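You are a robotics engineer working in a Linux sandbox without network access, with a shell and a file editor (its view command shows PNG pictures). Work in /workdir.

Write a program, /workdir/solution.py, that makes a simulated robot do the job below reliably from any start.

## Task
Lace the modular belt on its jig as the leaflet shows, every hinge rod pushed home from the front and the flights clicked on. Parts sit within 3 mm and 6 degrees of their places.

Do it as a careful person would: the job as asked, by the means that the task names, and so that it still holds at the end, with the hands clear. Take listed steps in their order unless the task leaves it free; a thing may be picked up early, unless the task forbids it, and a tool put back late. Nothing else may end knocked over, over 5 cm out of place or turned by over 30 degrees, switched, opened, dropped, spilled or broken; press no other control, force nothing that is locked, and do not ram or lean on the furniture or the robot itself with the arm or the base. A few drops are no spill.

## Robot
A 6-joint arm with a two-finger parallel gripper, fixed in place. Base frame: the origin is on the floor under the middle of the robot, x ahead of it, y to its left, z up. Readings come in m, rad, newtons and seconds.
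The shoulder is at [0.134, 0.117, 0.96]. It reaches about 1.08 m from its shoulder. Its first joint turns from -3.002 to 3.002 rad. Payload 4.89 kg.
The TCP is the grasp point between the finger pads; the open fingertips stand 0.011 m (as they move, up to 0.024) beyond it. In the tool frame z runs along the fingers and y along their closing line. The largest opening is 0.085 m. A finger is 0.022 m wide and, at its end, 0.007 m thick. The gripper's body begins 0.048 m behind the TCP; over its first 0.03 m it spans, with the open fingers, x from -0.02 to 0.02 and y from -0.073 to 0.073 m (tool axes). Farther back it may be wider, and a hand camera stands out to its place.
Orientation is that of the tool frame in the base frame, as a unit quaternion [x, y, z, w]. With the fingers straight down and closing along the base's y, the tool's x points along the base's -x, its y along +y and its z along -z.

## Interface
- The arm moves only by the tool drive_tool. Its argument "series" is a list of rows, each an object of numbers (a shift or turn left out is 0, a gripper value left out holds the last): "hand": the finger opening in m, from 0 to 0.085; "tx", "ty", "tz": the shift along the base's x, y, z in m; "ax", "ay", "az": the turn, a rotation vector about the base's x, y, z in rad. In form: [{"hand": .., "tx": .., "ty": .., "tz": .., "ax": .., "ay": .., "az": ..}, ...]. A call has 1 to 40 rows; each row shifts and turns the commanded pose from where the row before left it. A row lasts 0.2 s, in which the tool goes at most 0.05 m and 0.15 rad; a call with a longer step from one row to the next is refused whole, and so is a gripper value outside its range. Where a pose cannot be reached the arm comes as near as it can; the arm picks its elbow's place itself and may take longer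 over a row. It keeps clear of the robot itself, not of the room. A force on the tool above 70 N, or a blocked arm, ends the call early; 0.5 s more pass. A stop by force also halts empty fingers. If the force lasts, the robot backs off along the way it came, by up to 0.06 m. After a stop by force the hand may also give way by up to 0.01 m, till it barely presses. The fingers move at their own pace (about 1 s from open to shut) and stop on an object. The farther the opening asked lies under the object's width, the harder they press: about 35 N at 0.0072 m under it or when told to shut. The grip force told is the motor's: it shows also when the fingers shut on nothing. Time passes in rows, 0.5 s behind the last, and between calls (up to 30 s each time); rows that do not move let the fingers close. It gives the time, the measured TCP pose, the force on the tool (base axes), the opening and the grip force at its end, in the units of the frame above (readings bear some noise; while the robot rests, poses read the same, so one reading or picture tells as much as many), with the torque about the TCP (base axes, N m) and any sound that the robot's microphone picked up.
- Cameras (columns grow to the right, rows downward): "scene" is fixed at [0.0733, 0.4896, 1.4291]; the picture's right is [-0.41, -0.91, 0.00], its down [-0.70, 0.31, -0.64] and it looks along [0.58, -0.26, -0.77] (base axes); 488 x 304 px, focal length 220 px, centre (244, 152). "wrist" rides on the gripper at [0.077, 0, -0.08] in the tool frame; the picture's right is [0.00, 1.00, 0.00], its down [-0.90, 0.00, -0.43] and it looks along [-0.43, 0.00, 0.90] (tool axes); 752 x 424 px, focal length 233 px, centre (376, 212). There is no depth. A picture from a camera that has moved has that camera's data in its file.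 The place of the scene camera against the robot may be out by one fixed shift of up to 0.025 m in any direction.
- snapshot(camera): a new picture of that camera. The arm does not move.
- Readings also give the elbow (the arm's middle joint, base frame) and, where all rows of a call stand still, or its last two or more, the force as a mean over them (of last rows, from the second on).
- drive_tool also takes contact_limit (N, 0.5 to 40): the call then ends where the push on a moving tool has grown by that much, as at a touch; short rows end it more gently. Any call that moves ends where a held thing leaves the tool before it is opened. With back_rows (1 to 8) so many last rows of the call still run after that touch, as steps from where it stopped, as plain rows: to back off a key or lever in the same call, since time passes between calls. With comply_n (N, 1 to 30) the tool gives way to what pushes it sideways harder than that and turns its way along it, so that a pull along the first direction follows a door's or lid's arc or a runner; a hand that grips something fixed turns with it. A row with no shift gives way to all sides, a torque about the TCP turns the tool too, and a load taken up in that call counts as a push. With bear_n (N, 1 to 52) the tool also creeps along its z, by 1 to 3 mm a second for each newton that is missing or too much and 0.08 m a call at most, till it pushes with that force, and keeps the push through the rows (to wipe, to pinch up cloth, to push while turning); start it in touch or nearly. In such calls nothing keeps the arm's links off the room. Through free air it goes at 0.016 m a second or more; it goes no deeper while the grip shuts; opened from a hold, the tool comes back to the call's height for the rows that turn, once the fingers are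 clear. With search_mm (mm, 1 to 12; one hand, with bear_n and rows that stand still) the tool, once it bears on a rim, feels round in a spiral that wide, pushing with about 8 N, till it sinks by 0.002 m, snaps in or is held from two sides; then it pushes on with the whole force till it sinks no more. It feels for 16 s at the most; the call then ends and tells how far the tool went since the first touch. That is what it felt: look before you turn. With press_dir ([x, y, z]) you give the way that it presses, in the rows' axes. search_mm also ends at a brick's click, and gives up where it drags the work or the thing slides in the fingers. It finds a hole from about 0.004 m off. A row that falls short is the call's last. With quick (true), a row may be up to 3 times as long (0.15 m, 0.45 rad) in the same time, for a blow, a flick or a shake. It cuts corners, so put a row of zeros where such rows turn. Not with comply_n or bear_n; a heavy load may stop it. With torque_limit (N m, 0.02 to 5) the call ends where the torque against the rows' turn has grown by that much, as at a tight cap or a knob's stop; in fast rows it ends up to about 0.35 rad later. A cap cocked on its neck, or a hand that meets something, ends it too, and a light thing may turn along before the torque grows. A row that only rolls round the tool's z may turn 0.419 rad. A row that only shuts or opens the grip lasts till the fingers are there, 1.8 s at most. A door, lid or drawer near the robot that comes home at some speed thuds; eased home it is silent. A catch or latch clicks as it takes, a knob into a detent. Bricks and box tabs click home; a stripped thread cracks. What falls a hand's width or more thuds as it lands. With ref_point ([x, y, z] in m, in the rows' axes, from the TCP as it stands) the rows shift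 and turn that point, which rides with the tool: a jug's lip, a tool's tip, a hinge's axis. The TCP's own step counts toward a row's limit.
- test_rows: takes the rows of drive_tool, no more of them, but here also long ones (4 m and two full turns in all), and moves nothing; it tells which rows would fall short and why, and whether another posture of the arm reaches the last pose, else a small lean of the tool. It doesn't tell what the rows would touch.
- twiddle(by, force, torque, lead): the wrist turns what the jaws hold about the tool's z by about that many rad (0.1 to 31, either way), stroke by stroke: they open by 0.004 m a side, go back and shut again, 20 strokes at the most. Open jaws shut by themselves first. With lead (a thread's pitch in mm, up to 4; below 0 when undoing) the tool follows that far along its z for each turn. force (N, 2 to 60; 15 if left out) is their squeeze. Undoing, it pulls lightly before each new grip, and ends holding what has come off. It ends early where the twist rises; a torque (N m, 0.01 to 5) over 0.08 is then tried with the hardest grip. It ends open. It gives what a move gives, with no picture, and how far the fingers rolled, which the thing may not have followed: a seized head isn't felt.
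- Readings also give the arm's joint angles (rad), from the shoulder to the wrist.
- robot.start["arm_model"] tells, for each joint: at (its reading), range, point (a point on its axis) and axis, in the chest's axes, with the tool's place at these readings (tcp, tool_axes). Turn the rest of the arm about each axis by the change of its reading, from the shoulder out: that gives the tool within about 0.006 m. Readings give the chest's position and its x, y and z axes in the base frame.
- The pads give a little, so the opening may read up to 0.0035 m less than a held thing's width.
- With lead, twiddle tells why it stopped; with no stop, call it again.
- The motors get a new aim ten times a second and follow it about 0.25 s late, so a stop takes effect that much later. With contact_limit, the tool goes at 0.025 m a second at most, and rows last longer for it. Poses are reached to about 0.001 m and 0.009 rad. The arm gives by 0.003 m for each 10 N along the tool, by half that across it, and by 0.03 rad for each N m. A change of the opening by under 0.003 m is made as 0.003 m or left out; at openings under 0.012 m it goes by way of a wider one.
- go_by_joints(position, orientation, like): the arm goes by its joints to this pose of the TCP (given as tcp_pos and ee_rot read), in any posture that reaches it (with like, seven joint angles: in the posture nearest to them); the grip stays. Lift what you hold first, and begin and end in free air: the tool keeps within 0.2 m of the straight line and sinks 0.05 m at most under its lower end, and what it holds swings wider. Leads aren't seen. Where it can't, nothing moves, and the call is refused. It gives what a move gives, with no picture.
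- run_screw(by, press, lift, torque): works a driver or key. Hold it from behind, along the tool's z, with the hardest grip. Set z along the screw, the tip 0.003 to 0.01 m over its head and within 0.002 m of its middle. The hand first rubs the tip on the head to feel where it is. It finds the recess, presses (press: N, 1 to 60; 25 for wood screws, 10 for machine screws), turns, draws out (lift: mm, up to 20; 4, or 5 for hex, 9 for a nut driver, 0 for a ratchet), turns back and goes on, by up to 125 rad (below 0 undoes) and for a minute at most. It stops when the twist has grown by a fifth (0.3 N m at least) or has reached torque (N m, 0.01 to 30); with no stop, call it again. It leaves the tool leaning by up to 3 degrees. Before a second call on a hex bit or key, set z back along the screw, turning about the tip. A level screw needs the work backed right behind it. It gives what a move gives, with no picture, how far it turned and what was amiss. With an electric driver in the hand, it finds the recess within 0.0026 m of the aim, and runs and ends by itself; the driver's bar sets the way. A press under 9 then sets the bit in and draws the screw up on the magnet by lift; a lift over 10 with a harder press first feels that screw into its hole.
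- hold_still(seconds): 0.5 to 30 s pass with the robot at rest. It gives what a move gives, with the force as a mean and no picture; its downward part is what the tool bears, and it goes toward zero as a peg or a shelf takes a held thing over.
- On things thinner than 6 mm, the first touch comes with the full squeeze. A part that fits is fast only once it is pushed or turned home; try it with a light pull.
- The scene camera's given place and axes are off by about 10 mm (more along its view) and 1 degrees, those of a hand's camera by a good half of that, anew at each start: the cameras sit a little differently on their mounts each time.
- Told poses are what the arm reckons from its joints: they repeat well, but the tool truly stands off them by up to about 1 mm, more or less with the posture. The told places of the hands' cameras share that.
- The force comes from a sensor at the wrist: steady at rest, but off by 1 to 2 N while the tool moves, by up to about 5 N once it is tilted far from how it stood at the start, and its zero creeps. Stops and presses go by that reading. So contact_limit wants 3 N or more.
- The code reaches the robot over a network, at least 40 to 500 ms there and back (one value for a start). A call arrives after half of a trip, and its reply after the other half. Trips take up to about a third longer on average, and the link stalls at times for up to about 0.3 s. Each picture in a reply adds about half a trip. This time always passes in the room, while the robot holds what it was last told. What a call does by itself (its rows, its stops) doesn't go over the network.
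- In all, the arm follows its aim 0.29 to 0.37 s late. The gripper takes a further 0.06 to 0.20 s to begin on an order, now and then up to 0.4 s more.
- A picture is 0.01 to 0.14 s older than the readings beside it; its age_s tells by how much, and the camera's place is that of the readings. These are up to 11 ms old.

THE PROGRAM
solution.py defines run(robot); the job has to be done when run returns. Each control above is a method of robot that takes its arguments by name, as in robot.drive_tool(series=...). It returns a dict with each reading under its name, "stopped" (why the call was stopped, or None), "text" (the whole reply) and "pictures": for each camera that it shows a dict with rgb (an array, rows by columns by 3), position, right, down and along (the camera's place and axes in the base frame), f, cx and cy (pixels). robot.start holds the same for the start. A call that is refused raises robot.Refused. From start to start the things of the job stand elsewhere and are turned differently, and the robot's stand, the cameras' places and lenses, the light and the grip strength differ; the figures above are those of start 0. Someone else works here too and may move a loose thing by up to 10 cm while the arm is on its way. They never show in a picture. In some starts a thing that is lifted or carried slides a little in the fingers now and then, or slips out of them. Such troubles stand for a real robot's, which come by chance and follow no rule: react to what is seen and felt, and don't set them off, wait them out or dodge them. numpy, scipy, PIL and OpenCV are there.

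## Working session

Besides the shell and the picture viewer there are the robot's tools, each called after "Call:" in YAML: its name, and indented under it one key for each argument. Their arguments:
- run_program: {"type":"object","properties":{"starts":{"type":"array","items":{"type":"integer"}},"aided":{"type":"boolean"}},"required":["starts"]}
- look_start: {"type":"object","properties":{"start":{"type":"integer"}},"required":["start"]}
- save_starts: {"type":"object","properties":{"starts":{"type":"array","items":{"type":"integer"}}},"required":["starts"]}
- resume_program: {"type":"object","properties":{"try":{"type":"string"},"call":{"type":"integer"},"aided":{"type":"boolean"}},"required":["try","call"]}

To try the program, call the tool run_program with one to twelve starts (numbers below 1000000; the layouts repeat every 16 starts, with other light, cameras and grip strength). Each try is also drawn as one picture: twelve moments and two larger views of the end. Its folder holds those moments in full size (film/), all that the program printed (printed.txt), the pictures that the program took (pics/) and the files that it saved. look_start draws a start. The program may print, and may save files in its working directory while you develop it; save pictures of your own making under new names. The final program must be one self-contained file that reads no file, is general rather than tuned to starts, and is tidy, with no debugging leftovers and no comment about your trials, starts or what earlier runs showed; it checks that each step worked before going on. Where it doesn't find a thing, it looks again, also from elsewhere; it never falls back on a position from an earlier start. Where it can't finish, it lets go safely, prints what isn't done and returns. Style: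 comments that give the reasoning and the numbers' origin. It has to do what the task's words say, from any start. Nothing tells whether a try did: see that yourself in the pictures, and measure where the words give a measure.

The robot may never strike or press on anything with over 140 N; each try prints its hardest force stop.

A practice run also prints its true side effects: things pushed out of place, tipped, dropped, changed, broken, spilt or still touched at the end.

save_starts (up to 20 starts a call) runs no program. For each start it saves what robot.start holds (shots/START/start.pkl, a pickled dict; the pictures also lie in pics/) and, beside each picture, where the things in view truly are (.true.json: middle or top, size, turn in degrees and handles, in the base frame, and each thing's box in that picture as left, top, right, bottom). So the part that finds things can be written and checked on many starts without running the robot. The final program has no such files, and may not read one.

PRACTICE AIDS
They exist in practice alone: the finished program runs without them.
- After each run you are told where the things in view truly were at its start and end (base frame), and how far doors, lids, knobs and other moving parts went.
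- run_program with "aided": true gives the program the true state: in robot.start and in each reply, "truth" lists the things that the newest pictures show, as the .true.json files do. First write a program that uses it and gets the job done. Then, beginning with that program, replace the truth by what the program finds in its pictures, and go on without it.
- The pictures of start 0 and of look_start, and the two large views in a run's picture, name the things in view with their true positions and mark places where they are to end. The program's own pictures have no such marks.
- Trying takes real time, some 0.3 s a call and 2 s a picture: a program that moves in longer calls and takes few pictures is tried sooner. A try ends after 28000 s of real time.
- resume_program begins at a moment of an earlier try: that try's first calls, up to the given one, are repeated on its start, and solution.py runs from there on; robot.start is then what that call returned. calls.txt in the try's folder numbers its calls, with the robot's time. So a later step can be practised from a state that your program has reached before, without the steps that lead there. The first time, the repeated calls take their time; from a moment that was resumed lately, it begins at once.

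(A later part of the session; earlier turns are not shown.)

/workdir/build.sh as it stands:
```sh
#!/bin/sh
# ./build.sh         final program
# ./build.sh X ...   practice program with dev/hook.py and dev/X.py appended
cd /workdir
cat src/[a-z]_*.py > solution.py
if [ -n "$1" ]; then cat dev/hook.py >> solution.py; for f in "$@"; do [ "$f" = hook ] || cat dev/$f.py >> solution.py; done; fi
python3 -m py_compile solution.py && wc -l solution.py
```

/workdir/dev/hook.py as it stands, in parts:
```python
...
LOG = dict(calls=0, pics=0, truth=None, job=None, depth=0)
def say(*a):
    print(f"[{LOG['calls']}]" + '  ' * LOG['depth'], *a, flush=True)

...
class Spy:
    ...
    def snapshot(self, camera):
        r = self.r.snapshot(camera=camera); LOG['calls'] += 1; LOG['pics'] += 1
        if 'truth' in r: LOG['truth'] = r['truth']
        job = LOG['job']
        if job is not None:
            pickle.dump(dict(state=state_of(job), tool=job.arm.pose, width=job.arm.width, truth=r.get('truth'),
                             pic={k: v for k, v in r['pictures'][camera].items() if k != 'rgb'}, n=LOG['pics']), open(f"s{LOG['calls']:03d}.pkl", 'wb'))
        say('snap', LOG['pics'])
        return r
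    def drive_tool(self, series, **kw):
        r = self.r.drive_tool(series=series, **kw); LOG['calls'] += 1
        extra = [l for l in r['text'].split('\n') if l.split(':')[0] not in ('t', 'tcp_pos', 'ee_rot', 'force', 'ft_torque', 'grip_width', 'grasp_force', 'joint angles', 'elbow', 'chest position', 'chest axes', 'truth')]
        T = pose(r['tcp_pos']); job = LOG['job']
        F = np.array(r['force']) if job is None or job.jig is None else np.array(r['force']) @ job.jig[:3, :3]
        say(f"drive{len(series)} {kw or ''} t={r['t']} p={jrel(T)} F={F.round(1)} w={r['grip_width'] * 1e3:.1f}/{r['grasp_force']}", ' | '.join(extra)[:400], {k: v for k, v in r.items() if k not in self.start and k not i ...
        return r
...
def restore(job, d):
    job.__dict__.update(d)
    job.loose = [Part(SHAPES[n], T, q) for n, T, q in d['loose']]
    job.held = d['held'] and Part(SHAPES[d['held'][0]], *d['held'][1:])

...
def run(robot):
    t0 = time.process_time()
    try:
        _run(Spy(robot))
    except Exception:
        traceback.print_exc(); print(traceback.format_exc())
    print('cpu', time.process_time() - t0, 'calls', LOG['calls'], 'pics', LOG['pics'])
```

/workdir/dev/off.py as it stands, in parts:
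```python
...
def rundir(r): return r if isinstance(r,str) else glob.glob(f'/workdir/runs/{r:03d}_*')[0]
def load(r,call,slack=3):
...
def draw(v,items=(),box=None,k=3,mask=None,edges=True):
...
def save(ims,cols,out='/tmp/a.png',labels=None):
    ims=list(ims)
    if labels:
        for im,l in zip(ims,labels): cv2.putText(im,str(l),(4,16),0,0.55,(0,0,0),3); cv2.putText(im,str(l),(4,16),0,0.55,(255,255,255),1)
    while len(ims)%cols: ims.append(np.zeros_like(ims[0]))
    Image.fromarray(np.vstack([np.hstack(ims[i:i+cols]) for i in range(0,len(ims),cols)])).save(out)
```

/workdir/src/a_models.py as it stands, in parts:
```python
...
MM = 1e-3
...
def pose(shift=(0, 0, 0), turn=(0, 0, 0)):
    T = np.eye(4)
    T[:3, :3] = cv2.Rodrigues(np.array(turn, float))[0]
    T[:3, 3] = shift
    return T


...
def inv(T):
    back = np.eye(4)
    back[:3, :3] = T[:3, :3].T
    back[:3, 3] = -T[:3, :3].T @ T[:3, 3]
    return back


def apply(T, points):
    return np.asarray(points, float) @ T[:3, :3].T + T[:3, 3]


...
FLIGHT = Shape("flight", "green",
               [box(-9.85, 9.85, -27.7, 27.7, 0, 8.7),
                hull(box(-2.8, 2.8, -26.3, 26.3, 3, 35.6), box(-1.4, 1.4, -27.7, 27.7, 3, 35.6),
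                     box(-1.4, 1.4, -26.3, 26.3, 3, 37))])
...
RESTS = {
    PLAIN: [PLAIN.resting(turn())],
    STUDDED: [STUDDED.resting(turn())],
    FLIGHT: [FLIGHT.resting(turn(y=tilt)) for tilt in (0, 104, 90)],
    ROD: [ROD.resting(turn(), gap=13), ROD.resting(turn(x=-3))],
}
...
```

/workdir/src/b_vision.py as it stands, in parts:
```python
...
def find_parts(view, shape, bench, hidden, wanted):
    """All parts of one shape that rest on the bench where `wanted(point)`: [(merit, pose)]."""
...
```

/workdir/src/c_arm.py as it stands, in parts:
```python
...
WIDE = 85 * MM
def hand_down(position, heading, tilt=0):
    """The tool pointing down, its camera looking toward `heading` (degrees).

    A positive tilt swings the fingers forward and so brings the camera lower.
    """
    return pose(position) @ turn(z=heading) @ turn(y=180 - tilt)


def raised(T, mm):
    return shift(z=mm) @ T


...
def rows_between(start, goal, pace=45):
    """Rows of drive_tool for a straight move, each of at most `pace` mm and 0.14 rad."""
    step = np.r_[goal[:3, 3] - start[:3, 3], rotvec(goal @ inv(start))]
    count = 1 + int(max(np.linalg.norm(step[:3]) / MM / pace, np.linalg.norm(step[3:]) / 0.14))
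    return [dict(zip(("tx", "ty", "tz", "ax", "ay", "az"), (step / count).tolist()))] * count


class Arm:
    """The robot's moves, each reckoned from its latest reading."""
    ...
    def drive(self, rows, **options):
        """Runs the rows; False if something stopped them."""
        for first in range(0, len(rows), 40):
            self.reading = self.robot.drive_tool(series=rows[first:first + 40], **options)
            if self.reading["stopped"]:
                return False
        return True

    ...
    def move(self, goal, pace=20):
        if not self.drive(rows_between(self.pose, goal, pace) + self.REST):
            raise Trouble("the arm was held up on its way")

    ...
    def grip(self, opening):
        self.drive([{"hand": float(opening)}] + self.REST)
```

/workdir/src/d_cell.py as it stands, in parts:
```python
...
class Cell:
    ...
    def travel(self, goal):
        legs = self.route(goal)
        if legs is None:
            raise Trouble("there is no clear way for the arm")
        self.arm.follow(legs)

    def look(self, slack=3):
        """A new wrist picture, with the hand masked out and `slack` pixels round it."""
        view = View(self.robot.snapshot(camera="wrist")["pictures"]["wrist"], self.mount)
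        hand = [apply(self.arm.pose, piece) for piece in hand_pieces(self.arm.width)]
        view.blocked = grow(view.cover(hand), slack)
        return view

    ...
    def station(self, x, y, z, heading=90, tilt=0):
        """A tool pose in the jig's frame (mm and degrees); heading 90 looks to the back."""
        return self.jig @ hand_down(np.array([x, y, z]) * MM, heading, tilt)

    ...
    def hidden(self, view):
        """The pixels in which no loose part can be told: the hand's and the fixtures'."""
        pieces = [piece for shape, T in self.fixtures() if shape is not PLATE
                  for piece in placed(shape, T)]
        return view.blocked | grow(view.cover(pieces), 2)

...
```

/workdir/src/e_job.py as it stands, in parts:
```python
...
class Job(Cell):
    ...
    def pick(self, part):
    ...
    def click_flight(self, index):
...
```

View /tmp/a.png

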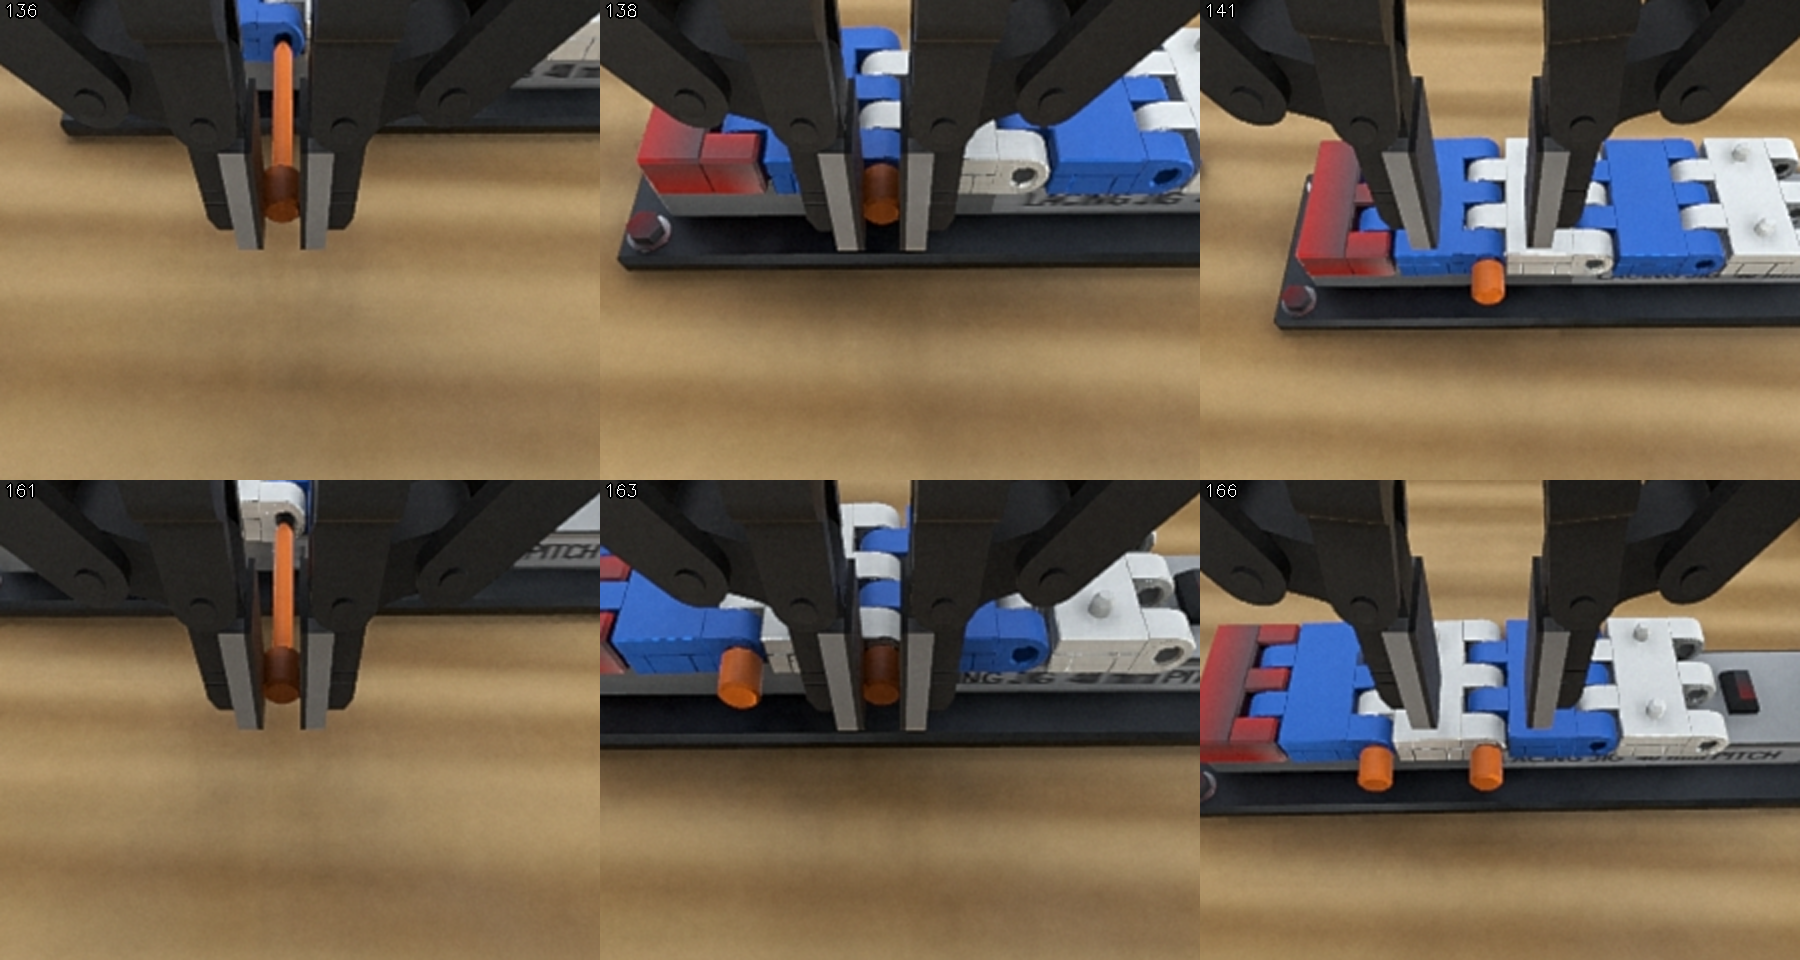

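```bash
cd /workdir && python3 - <<'E'
p='dev/hook.py'; s=open(p).read()
s=s.replace("""'chest axes', 'truth')]""","""'chest axes', 'truth', 'mean force', "joints allow a turn about the tool's z of")]""")
s=s.replace("""k not in ('truth',)}""","""k not in ('truth', 'mean force', "joints allow a turn about the tool's z of")}""")
s=s.replace("""' | '.join(extra)[:400]""","""' | '.join(extra).replace(': the force on the tool changed by as much as was asked; the commanded pose now lies on the row\\'s line, as far along as the tool got', '')[:400]""")
s=s.replace("traceback.print_exc(); print(traceback.format_exc())","print(traceback.format_exc())")
s=s.replace("""        say('snap', LOG['pics'])""","""        say('snap')""")
open(p,'w').write(s)
E
cat > dev/x2.py <<'E'
def _run(robot):
    job = Job(robot)
    restore(job, pickle.load(open('/workdir/runs/007_start0/s166.pkl','rb'))['state'])
    job.measure_held = lambda: job.look()
    for index in (13, 14):
        parts=[p for p in job.loose if p.shape is FLIGHT and p.pose[2,2]>0.9]
        job.pick(parts[0]); job.click_flight(index); job.belt.add(index); job.look()
    # push rod 8 harder with the shut fingertips
    job.arm.grip(0)
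    T = job.station(-60,-58,7-6+24.3)
    job.travel(raised(T,45)); job.arm.move(T)
    for k in range(14):
        job.arm.drive(rows_between(job.arm.pose, pose(1.0*MM*job.jig[:3,1])@job.arm.pose)+Arm.REST)
        if np.linalg.norm(job.arm.force)>32: break
    job.look()
    job.arm.move(T); job.arm.move(raised(T,45)); job.look()
    job.arm.grip(WIDE)
    for h in (-20, 70):
        job.travel(hand_down((0.33,0.38,1.08),h))
        p=robot.r.snapshot(camera='scene')['pictures']['scene']
        pickle.dump(dict(pic=p,tool=job.arm.pose),open(f'cam{h}.pkl','wb'))
E
./build.sh x2
```

```text
1260 solution.py
```

Call:
resume_program:
  try: "007_start0"
  call: 166
  aided: true

```text
start 0: the program ran to its end; ended at 390 s after 2 calls; force stops 0; side effects: none; picture: runs/008_start0/film.png
truly, at the start (base frame, m): plain belt module middle [0.371, 0.47, 0.747], turned 27.0 degrees; studded belt module middle [0.486, 0.637, 0.75], turned -89.0 degrees; plain belt module middle [0.339, 0.652, 0.747], turned -61.0 degrees; studded belt module middle [0.263, 0.589, 0.75], turned -43.0 degrees; plain belt module middle [0.425, 0.845, 0.747], turned -68.0 degrees; studded belt module middle [0.415, 0.377, 0.75], turned -97.0 degrees; plain belt module middle [0.604, 0.446, 0.747], turned 97.0 degrees; hinge rod middle [0.571, 0.229, 0.759], turned -56.0 degrees; hinge rod middle [0.59, 0.2, 0.759], turned -56.0 degrees; hinge rod middle [0.609, 0.172, 0.759], turned -56.0 degrees; hinge rod middle [0.628, 0.144, 0.759], turned -56.0 degrees; hinge rod middle [0.647, 0.116, 0.759], turned -56.0 degrees; hinge rod middle [0.666, 0.088, 0.759], turned -56.0 degrees; belt flight middle [0.715, 0.428, 0.747], turned -152.0 degrees; belt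 flight middle [0.754, 0.282, 0.758], turned -70.0 degrees; belt flight middle [0.784, 0.144, 0.758], turned -61.0 degrees
truly, at the end (base frame, m): plain belt module middle [0.481, 0.467, 0.771], turned -45.0 degrees; studded belt module middle [0.509, 0.438, 0.774], turned -46.0 degrees; plain belt module middle [0.339, 0.652, 0.747], turned -61.0 degrees; studded belt module middle [0.263, 0.589, 0.75], turned -43.0 degrees; plain belt module middle [0.425, 0.845, 0.747], turned -68.0 degrees; studded belt module middle [0.452, 0.495, 0.774], turned -45.0 degrees; plain belt module middle [0.424, 0.523, 0.771], turned -44.0 degrees; hinge rod middle [0.609, 0.172, 0.759], turned -56.0 degrees; hinge rod middle [0.628, 0.143, 0.759], turned -56.0 degrees; hinge rod middle [0.648, 0.115, 0.759], turned -56.0 degrees; hinge rod middle [0.667, 0.087, 0.759], turned -56.0 degrees; belt flight middle [0.715, 0.428, 0.747], turned -152.0 degrees; belt flight middle [0.754, 0.282, 0.758], turned -70.0 degrees; belt flight middle [0.784, 0.144, 0.758], turned -61.0 degrees; rod rest middle [0.624, 0.161, 0.75], turned -56.0 degrees; leaflet middle [0.753, 0.675, 0.873], turned -35.0 degrees
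[0] > pick flight q=0.94 at [284.5  61.3  -5.6] yaw -250.8 tilt 1
[1]   drive32  t=389.9 p=[284.4  62.3  41.3] F=[ 0.5  0.5 -0.1] w=23.5/0.0  
[1]   > inspect flight q=0.94 at [284.5  61.3  -5.6] yaw -250.8 tilt 1
Traceback (most recent call last):
  File "solution.py", line 1236, in run
    _run(Spy(robot))
    ~~~~^^^^^^^^^^^^
  File "solution.py", line 1246, in _run
    job.pick(parts[0]); job.click_flight(index); job.belt.add(index); job.look()
    ~~~~~~~~^^^^^^^^^^
  File "solution.py", line 1207, in g
    out = f(self, *a, **k)
  File "solution.py", line 1049, in pick
    self.inspect(part)
    ~~~~~~~~~~~~^^^^^^
  File "solution.py", line 1207, in g
    out = f(self, *a, **k)
  File "solution.py", line 977, in inspect
    view = self.look()
  File "solution.py", line 848, in look
    view = View(self.robot.snapshot(camera="wrist")["pictures"]["wrist"], self.mount)
                ~~~~~~~~~~~~~~~~~~~^^^^^^^^^^^^^^^^
  File "solution.py", line 1164, in snapshot
    pickle.dump(dict(state=state_of(job), tool=job.arm.pose, width=job.arm.width, truth=r.get('truth'),
    ~~~~~~~~~~~^^^^^^^^^^^^^^^^^^^^^^^^^^^^^^^^^^^^^^^^^^^^^^^^^^^^^^^^^^^^^^^^^^^^^^^^^^^^^^^^^^^^^^^^
AttributeError: Can't get local object '_run.<locals>.<lambda>'

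cpu 0.05293378899999995 calls 2 pics 1
```

```bash
cd /workdir && sed -i 's/    job.measure_held = lambda: job.look()/    Job.measure_held = lambda self: self.look()/' dev/x2.py && ./build.sh x2
```

```text
1260 solution.py
```

Call:
resume_program:
  try: "007_start0"
  call: 166
  aided: true

```text
start 0: the program ran to its end; ended at 467 s after 41 calls; force stops 0; side effects: none; picture: runs/009_start0/film.png
truly, at the start (base frame, m): plain belt module middle [0.371, 0.47, 0.747], turned 27.0 degrees; studded belt module middle [0.486, 0.637, 0.75], turned -89.0 degrees; plain belt module middle [0.339, 0.652, 0.747], turned -61.0 degrees; studded belt module middle [0.263, 0.589, 0.75], turned -43.0 degrees; plain belt module middle [0.425, 0.845, 0.747], turned -68.0 degrees; studded belt module middle [0.415, 0.377, 0.75], turned -97.0 degrees; plain belt module middle [0.604, 0.446, 0.747], turned 97.0 degrees; hinge rod middle [0.571, 0.229, 0.759], turned -56.0 degrees; hinge rod middle [0.59, 0.2, 0.759], turned -56.0 degrees; hinge rod middle [0.609, 0.172, 0.759], turned -56.0 degrees; hinge rod middle [0.628, 0.144, 0.759], turned -56.0 degrees; hinge rod middle [0.647, 0.116, 0.759], turned -56.0 degrees; hinge rod middle [0.666, 0.088, 0.759], turned -56.0 degrees; belt flight middle [0.715, 0.428, 0.747], turned -152.0 degrees; belt flight middle [0.754, 0.282, 0.758], turned -70.0 degrees; belt flight middle [0.784, 0.144, 0.758], turned -61.0 degrees
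truly, at the end (base frame, m): plain belt module middle [0.481, 0.467, 0.771], turned -45.0 degrees; studded belt module middle [0.509, 0.439, 0.774], turned -45.0 degrees; plain belt module middle [0.339, 0.652, 0.747], turned -61.0 degrees; studded belt module middle [0.263, 0.589, 0.75], turned -43.0 degrees; plain belt module middle [0.425, 0.845, 0.747], turned -68.0 degrees; studded belt module middle [0.453, 0.496, 0.774], turned -45.0 degrees; plain belt module middle [0.424, 0.523, 0.771], turned -44.0 degrees; hinge rod middle [0.434, 0.505, 0.77], turned -43.0 degrees; hinge rod middle [0.462, 0.476, 0.77], turned -45.0 degrees; hinge rod middle [0.628, 0.143, 0.759], turned -56.0 degrees; hinge rod middle [0.648, 0.115, 0.759], turned -56.0 degrees; belt flight middle [0.715, 0.428, 0.747], turned -152.0 degrees; belt flight middle [0.453, 0.496, 0.797], turned -45.0 degrees; belt flight middle [0.509, 0.439, 0.797], turned -44.0 degrees; rod rest middle [0.624, 0.161, 0.75], turned -56.0 degrees; leaflet middle [0.753, 0.675, 0.873], turned -35.0 degrees
 -5.7] yaw -241.0 tilt 1
[19]   drive22  t=427.0 p=[403.8 -13.9  42.1] F=[ 0.4  0.5 -0.6] w=70.3/0.1  
[19]   > inspect flight q=0.90 at [402.7 -14.2  -5.7] yaw -241.0 tilt 1
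[20]     snap
[20]     flight q=0.94 at [402.7 -14.7  -5.7] yaw -241.6 tilt 0 err [ 0.54 -1.3   2.1 ] yaw 179.4 tilt 0
[21]   drive3  t=428.9 p=[403.8 -13.9  42.1] F=[ 0.4  0.5 -0.4] w=70.3/0.1  
[22]   drive3  t=430.4 p=[403.  -15.1  42. ] F=[ 0.4  0.4 -0.1] w=70.3/0.1  
[23]   drive11 {'contact_limit': 5} t=433.5 p=[402.5 -15.3  -1.2] F=[ 0.4  0.1 -0.3] w=70.3/0.1  
[24]   drive3  t=435.0 p=[402.5 -15.2  -1.2] F=[-0.1  0.1 -0.5] w=70.3/0.2  
[25]   drive3  t=436.5 p=[403.1 -13.9  -1. ] F=[ 0.2  0.2 -0.5] w=70.3/0.1  
[26]   drive3  t=437.9 p=[403.2 -14.7  -1. ] F=[ 0.4  0.6 -0.2] w=70.3/0.1  
[27]   drive3  t=440.2 p=[403.3 -14.6  -1. ] F=[ 0.3  0.6 -0.4] w=55.9/33.7  
[28]   drive5  t=442.1 p=[402.5 -15.1  41.3] F=[ 0.1  0.6 -1. ] w=55.9/34.3  
[29]   snap
[29] > click_flight 14
[30]   drive20  t=447.3 p=[ 0.3  0.1 62. ] F=[ 0.6  0.6 -0.5] w=55.9/33.8  
[31]   snap
[32]   drive3  t=449.1 p=[ 0.5  0.4 45.4] F=[ 0.2  0.2 -0.3] w=55.9/34.9  
[33]   drive3  t=450.6 p=[ 0.2  0.6 44.7] F=[ 0.3  0.3 -0.2] w=55.9/34.5  
[34]   drive3  t=452.1 p=[ 0.  -0.6 45.5] F=[ 0.4  0.8 -0.5] w=55.9/34.2  
[35]   drive3  t=453.6 p=[ 1.  -0.2 44.3] F=[ 0.5  0.6 -0.6] w=55.9/34.3  
[36]   drive18 {'contact_limit': 30} t=458.1 p=[ 0.6  0.4 37. ] F=[-0.8 -6.  22.1] w=55.9/35.0 heard: snap {'heard': 'snap'}
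[36]   > let_go 0.07
[37]     drive3  t=460.9 p=[ 0.8  0.4 37.1] F=[ 0.5  0.2 -0.5] w=70.3/0.1  
[38]     drive5  t=462.8 p=[ 0.9  0.2 69.6] F=[ 0.4  0.4 -0.6] w=70.3/0.0  
[39] snap
[40] drive3  t=466.0 p=[ 0.5  0.  74. ] F=[ 0.  -1.8  9.4] w=0.0/25.4  
[41] drive21  t=467.1 p=[ 0.4 -0.1 84.3] F=[ 0.3  0.4 -0.5] w=0.0/25.4 stopped in row 3: the held thing left the tool; the commanded pose is now the measured one {'stopped in row 3': 'the held thing left the tool; the commanded pose is now the measured one'}
Traceback (most recent call last):
  File "solution.py", line 1236, in run
    _run(Spy(robot))
    ~~~~^^^^^^^^^^^^
  File "solution.py", line 1250, in _run
    job.travel(raised(T,45)); job.arm.move(T)
    ~~~~~~~~~~^^^^^^^^^^^^^^
  File "solution.py", line 844, in travel
    self.arm.follow(legs)
    ~~~~~~~~~~~~~~~^^^^^^
  File "solution.py", line 769, in follow
    raise Trouble("the arm was held up on its way")
<run_path>.Trouble: the arm was held up on its way

cpu 0.647284282 calls 41 pics 8
```

```bash
cd /workdir && head -32 runs/009_start0/printed.txt | cut -c1-200; cat > /tmp/a.py <<'E'
exec(open('/workdir/dev/off.py').read())
ims=[];cs=sorted(int(os.path.basename(f)[1:4]) for f in glob.glob(rundir(9)+'/s*.pkl'))
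for c in cs:
    job,v=load(9,c)
    it=[(job.held.shape,job.arm.pose@job.held.pose)] if job.held else []
    ims.append(draw(v,it,(256,150,496,380),2))
    if v.truth: print(c,[(t['name'][:6],(apply(inv(job.jig),t['centre'])*1e3).round(1),t['yaw'],t['tilt']) for t in (v.truth['things'] if isinstance(v.truth,dict) else v.truth) if 'flight' in t['name'] and abs(apply(inv(job.jig),t['centre'])[0])<0.15])
save(ims,4,labels=cs)
E
python3 /tmp/a.py
```

```text
[0] > pick flight q=0.94 at [284.5  61.3  -5.6] yaw -250.8 tilt 1
[1]   drive32  t=389.9 p=[285.9  60.9  41.6] F=[ 0.   0.6 -0.2] w=23.5/0.0  
[1]   > inspect flight q=0.94 at [284.5  61.3  -5.6] yaw -250.8 tilt 1
[2]     snap
[2]     flight q=0.92 at [284.1  62.   -5.4] yaw -250.7 tilt 1 err [ 0.91 -1.22  2.33] yaw 179.3 tilt 0
[3]   drive3  t=392.6 p=[285.9  60.9  41.7] F=[ 0.4  0.4 -0.2] w=72.0/0.0  
[4]   drive3  t=394.1 p=[284.2  62.4  41.5] F=[ 0.1  0.6 -0.1] w=72.0/0.1  
[5]   drive11 {'contact_limit': 5} t=397.2 p=[283.9  62.4  -1. ] F=[ 0.5  0.6 -0.4] w=72.0/0.2  
[6]   drive3  t=398.7 p=[284.5  61.2  -1.3] F=[ 0.6  0.6 -0.2] w=72.0/0.1  
[7]   drive3  t=400.1 p=[284.   62.3  -1.4] F=[ 0.4  0.4 -0.6] w=72.0/0.0  
[8]   drive3  t=401.6 p=[285.3  61.5  -1.2] F=[ 0.7  0.7 -0.3] w=72.0/0.1  
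[9]   drive3  t=403.8 p=[285.3  61.5  -1.3] F=[ 0.7  0.6 -0.4] w=55.9/34.6  
[10]   drive5  t=405.6 p=[283.9  62.1  42.1] F=[ 0.1  0.6 -0.7] w=55.9/34.6  
[11]   snap
[11] > click_flight 13
[12]   drive19  t=410.7 p=[-80.    0.2  61.2] F=[ 0.2  0.4 -0.5] w=55.9/34.4  
[13]   snap
[14]   drive3  t=412.5 p=[-80.    0.2  44.8] F=[ 0.3  0.6 -0.7] w=55.9/34.2  
[15]   drive19 {'contact_limit': 30} t=417.2 p=[-79.3   0.4  37. ] F=[ 3.1 -4.7 24.8] w=55.9/34.5 heard: snap {'heard': 'snap'}
[15]   > let_go 0.07
[16]     drive3  t=419.5 p=[-79.3   0.4  35.9] F=[0.6 0.8 0.1] w=70.3/0.1  
[17]     drive5  t=421.4 p=[-79.6  -0.3  68.6] F=[-0.1  0.5 -0.5] w=70.3/0.1  
[18] snap
[18] > pick flight q=0.90 at [402.7 -14.2  -5.7] yaw -241.0 tilt 1
[19]   drive22  t=427.0 p=[403.8 -13.9  42.1] F=[ 0.4  0.5 -0.6] w=70.3/0.1  
[19]   > inspect flight q=0.90 at [402.7 -14.2  -5.7] yaw -241.0 tilt 1
[20]     snap
[20]     flight q=0.94 at [402.7 -14.7  -5.7] yaw -241.6 tilt 0 err [ 0.54 -1.3   2.1 ] yaw 179.4 tilt 0
[21]   drive3  t=428.9 p=[403.8 -13.9  42.1] F=[ 0.4  0.5 -0.4] w=70.3/0.1  
[22]   drive3  t=430.4 p=[403.  -15.1  42. ] F=[ 0.4  0.4 -0.1] w=70.3/0.1  
[23]   drive11 {'contact_limit': 5} t=433.5 p=[402.5 -15.3  -1.2] F=[ 0.4  0.1 -0.3] w=70.3/0.1  
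[24]   drive3  t=435.0 p=[402.5 -15.2  -1.2] F=[-0.1  0.1 -0.5] w=70.3/0.2  
2 []
11 []
13 [('belt f', array([-82.2,   0.2,  55.4]), -45.0, 1)]
18 [('belt f', array([-81.5,   0.9,  31.4]), -45.0, 0)]
20 [('belt f', array([-81.5,   0.9,  31.4]), -45.0, 0)]
29 [('belt f', array([-81.5,   0.9,  31.4]), -45.0, 0)]
31 [('belt f', array([-81.5,   0.9,  31.4]), -45.0, 0), ('belt f', array([-1.6,  0.1, 55.4]), -45.0, 1)]
39 [('belt f', array([-81.5,   0.9,  31.4]), -45.0, 0), ('belt f', array([-1.6,  0.1, 31.4]), -45.0, 0)]
```

View /tmp/a.png

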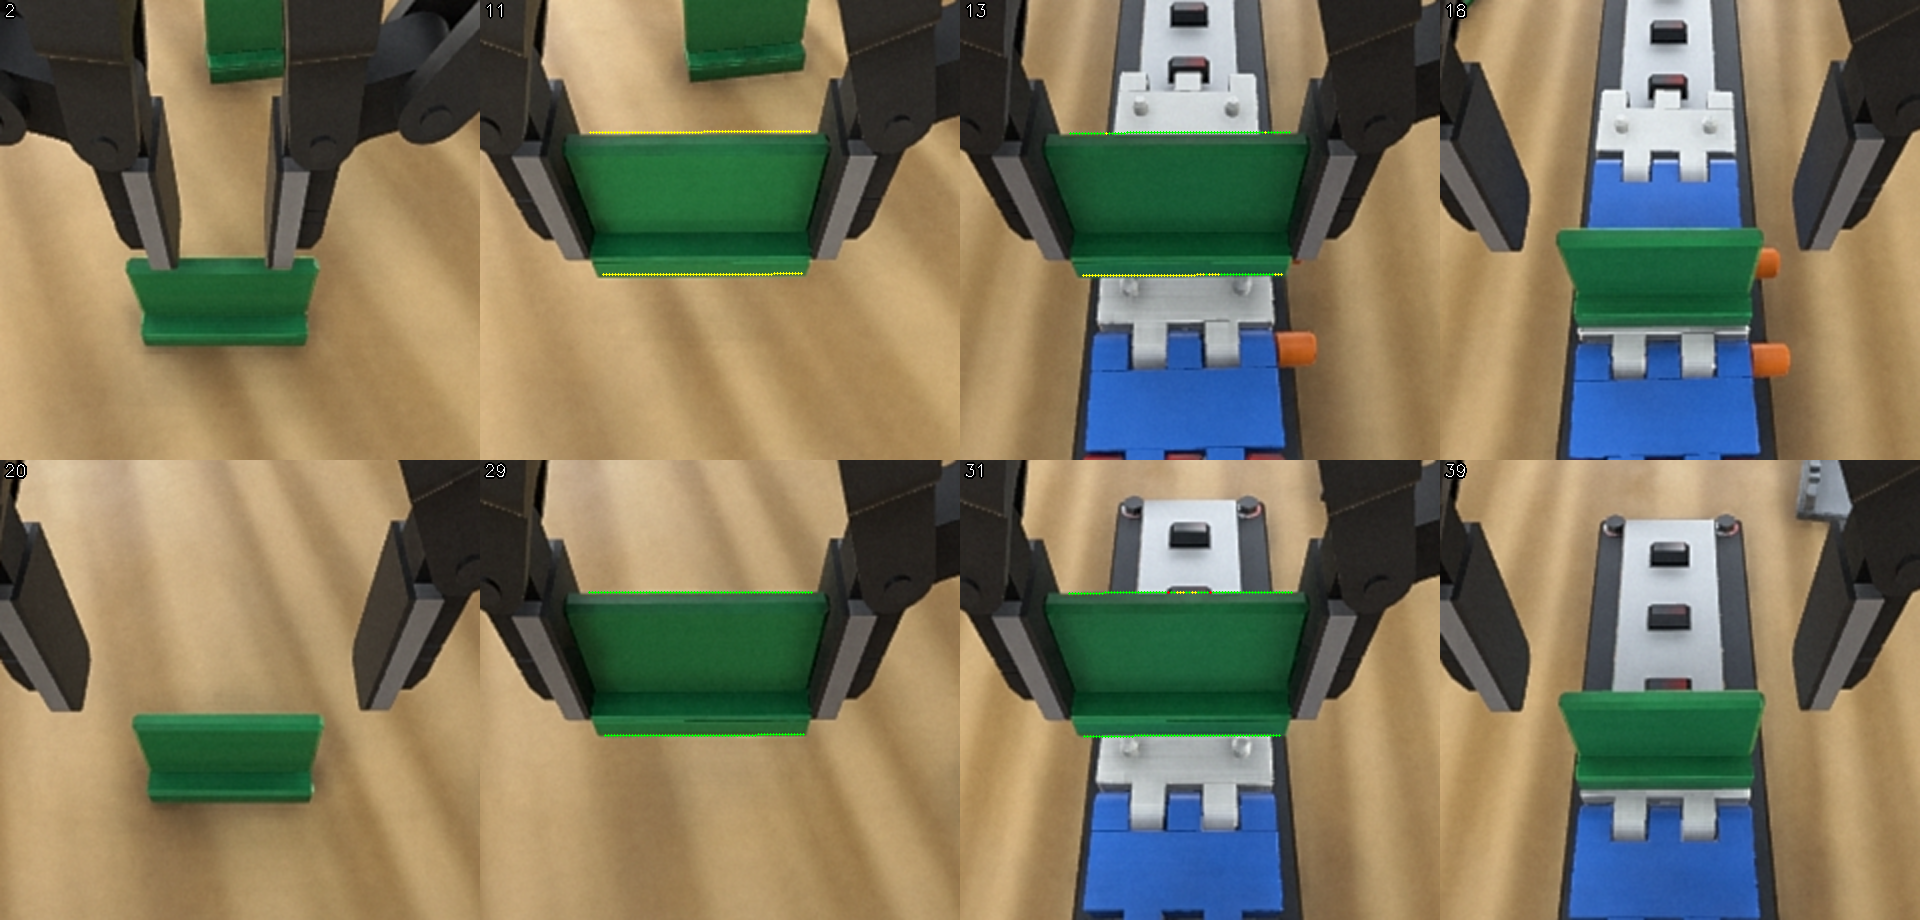

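```bash
cd /workdir
cat > /tmp/a.py <<'E'
exec(open('/workdir/dev/off.py').read())
ims=[];cs=(24,38,26,34)
for c in cs:
    job,v=load(7,c); hid=job.hidden(v); it=[]
    for sh in RESTS:
        for q,T in find_parts(v,sh,job.level,hid,lambda s:True):
            it.append((sh,T)); print(c,sh.name,round(q,2),apply(inv(job.jig)@T,sh.middle)*1e3)
    ims.append(draw(v,it,None,1.3,hid))
save(ims,2,labels=cs)
E
python3 /tmp/a.py
```

```text
24 plain module 0.85 [ 62.42  72.33 -16.98]
24 studded module 0.9 [ -22.65 -109.72  -14.3 ]
24 studded module 0.8 [-155.03  122.99  -14.3 ]
24 flight 0.9 [402.65 -14.22  -5.66]
24 flight 0.78 [283.17  62.4   -5.52]
24 flight 0.6 [152.82 137.59 -16.94]
24 rod 0.85 [ 259.09 -117.56   -5.54]
24 rod 0.85 [ 222.82 -114.32  -19.57]
24 rod 0.84 [ 187.33 -107.15  -19.56]
24 rod 0.83 [ 294.14 -127.58  -19.6 ]
24 rod 0.76 [ 330.35 -131.64  -19.62]
24 rod 0.54 [ 366.03 -138.58  -19.76]
38 plain module 0.54 [663.46 800.03 -17.63]
38 flight 0.94 [284.47  61.28  -5.55]
38 flight 0.85 [402.67 -14.77  -5.57]
26 plain module 0.88 [ 62.04  72.64 -17.07]
26 plain module 0.46 [474.17 978.05 -17.5 ]
26 plain module 0.49 [406.79 976.96 -17.49]
26 studded module 0.51 [355.11 855.55 -14.75]
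26 studded module 0.46 [419.92 856.05 -14.82]
26 flight 0.85 [153.12 138.04 -17.05]
26 flight 0.84 [284.41  62.64  -5.65]
34 plain module 0.83 [-346.39  228.19  -17.02]
34 studded module 0.84 [-156.26  124.18  -14.29]
34 studded module 0.58 [-184.42  356.78  -14.31]
```

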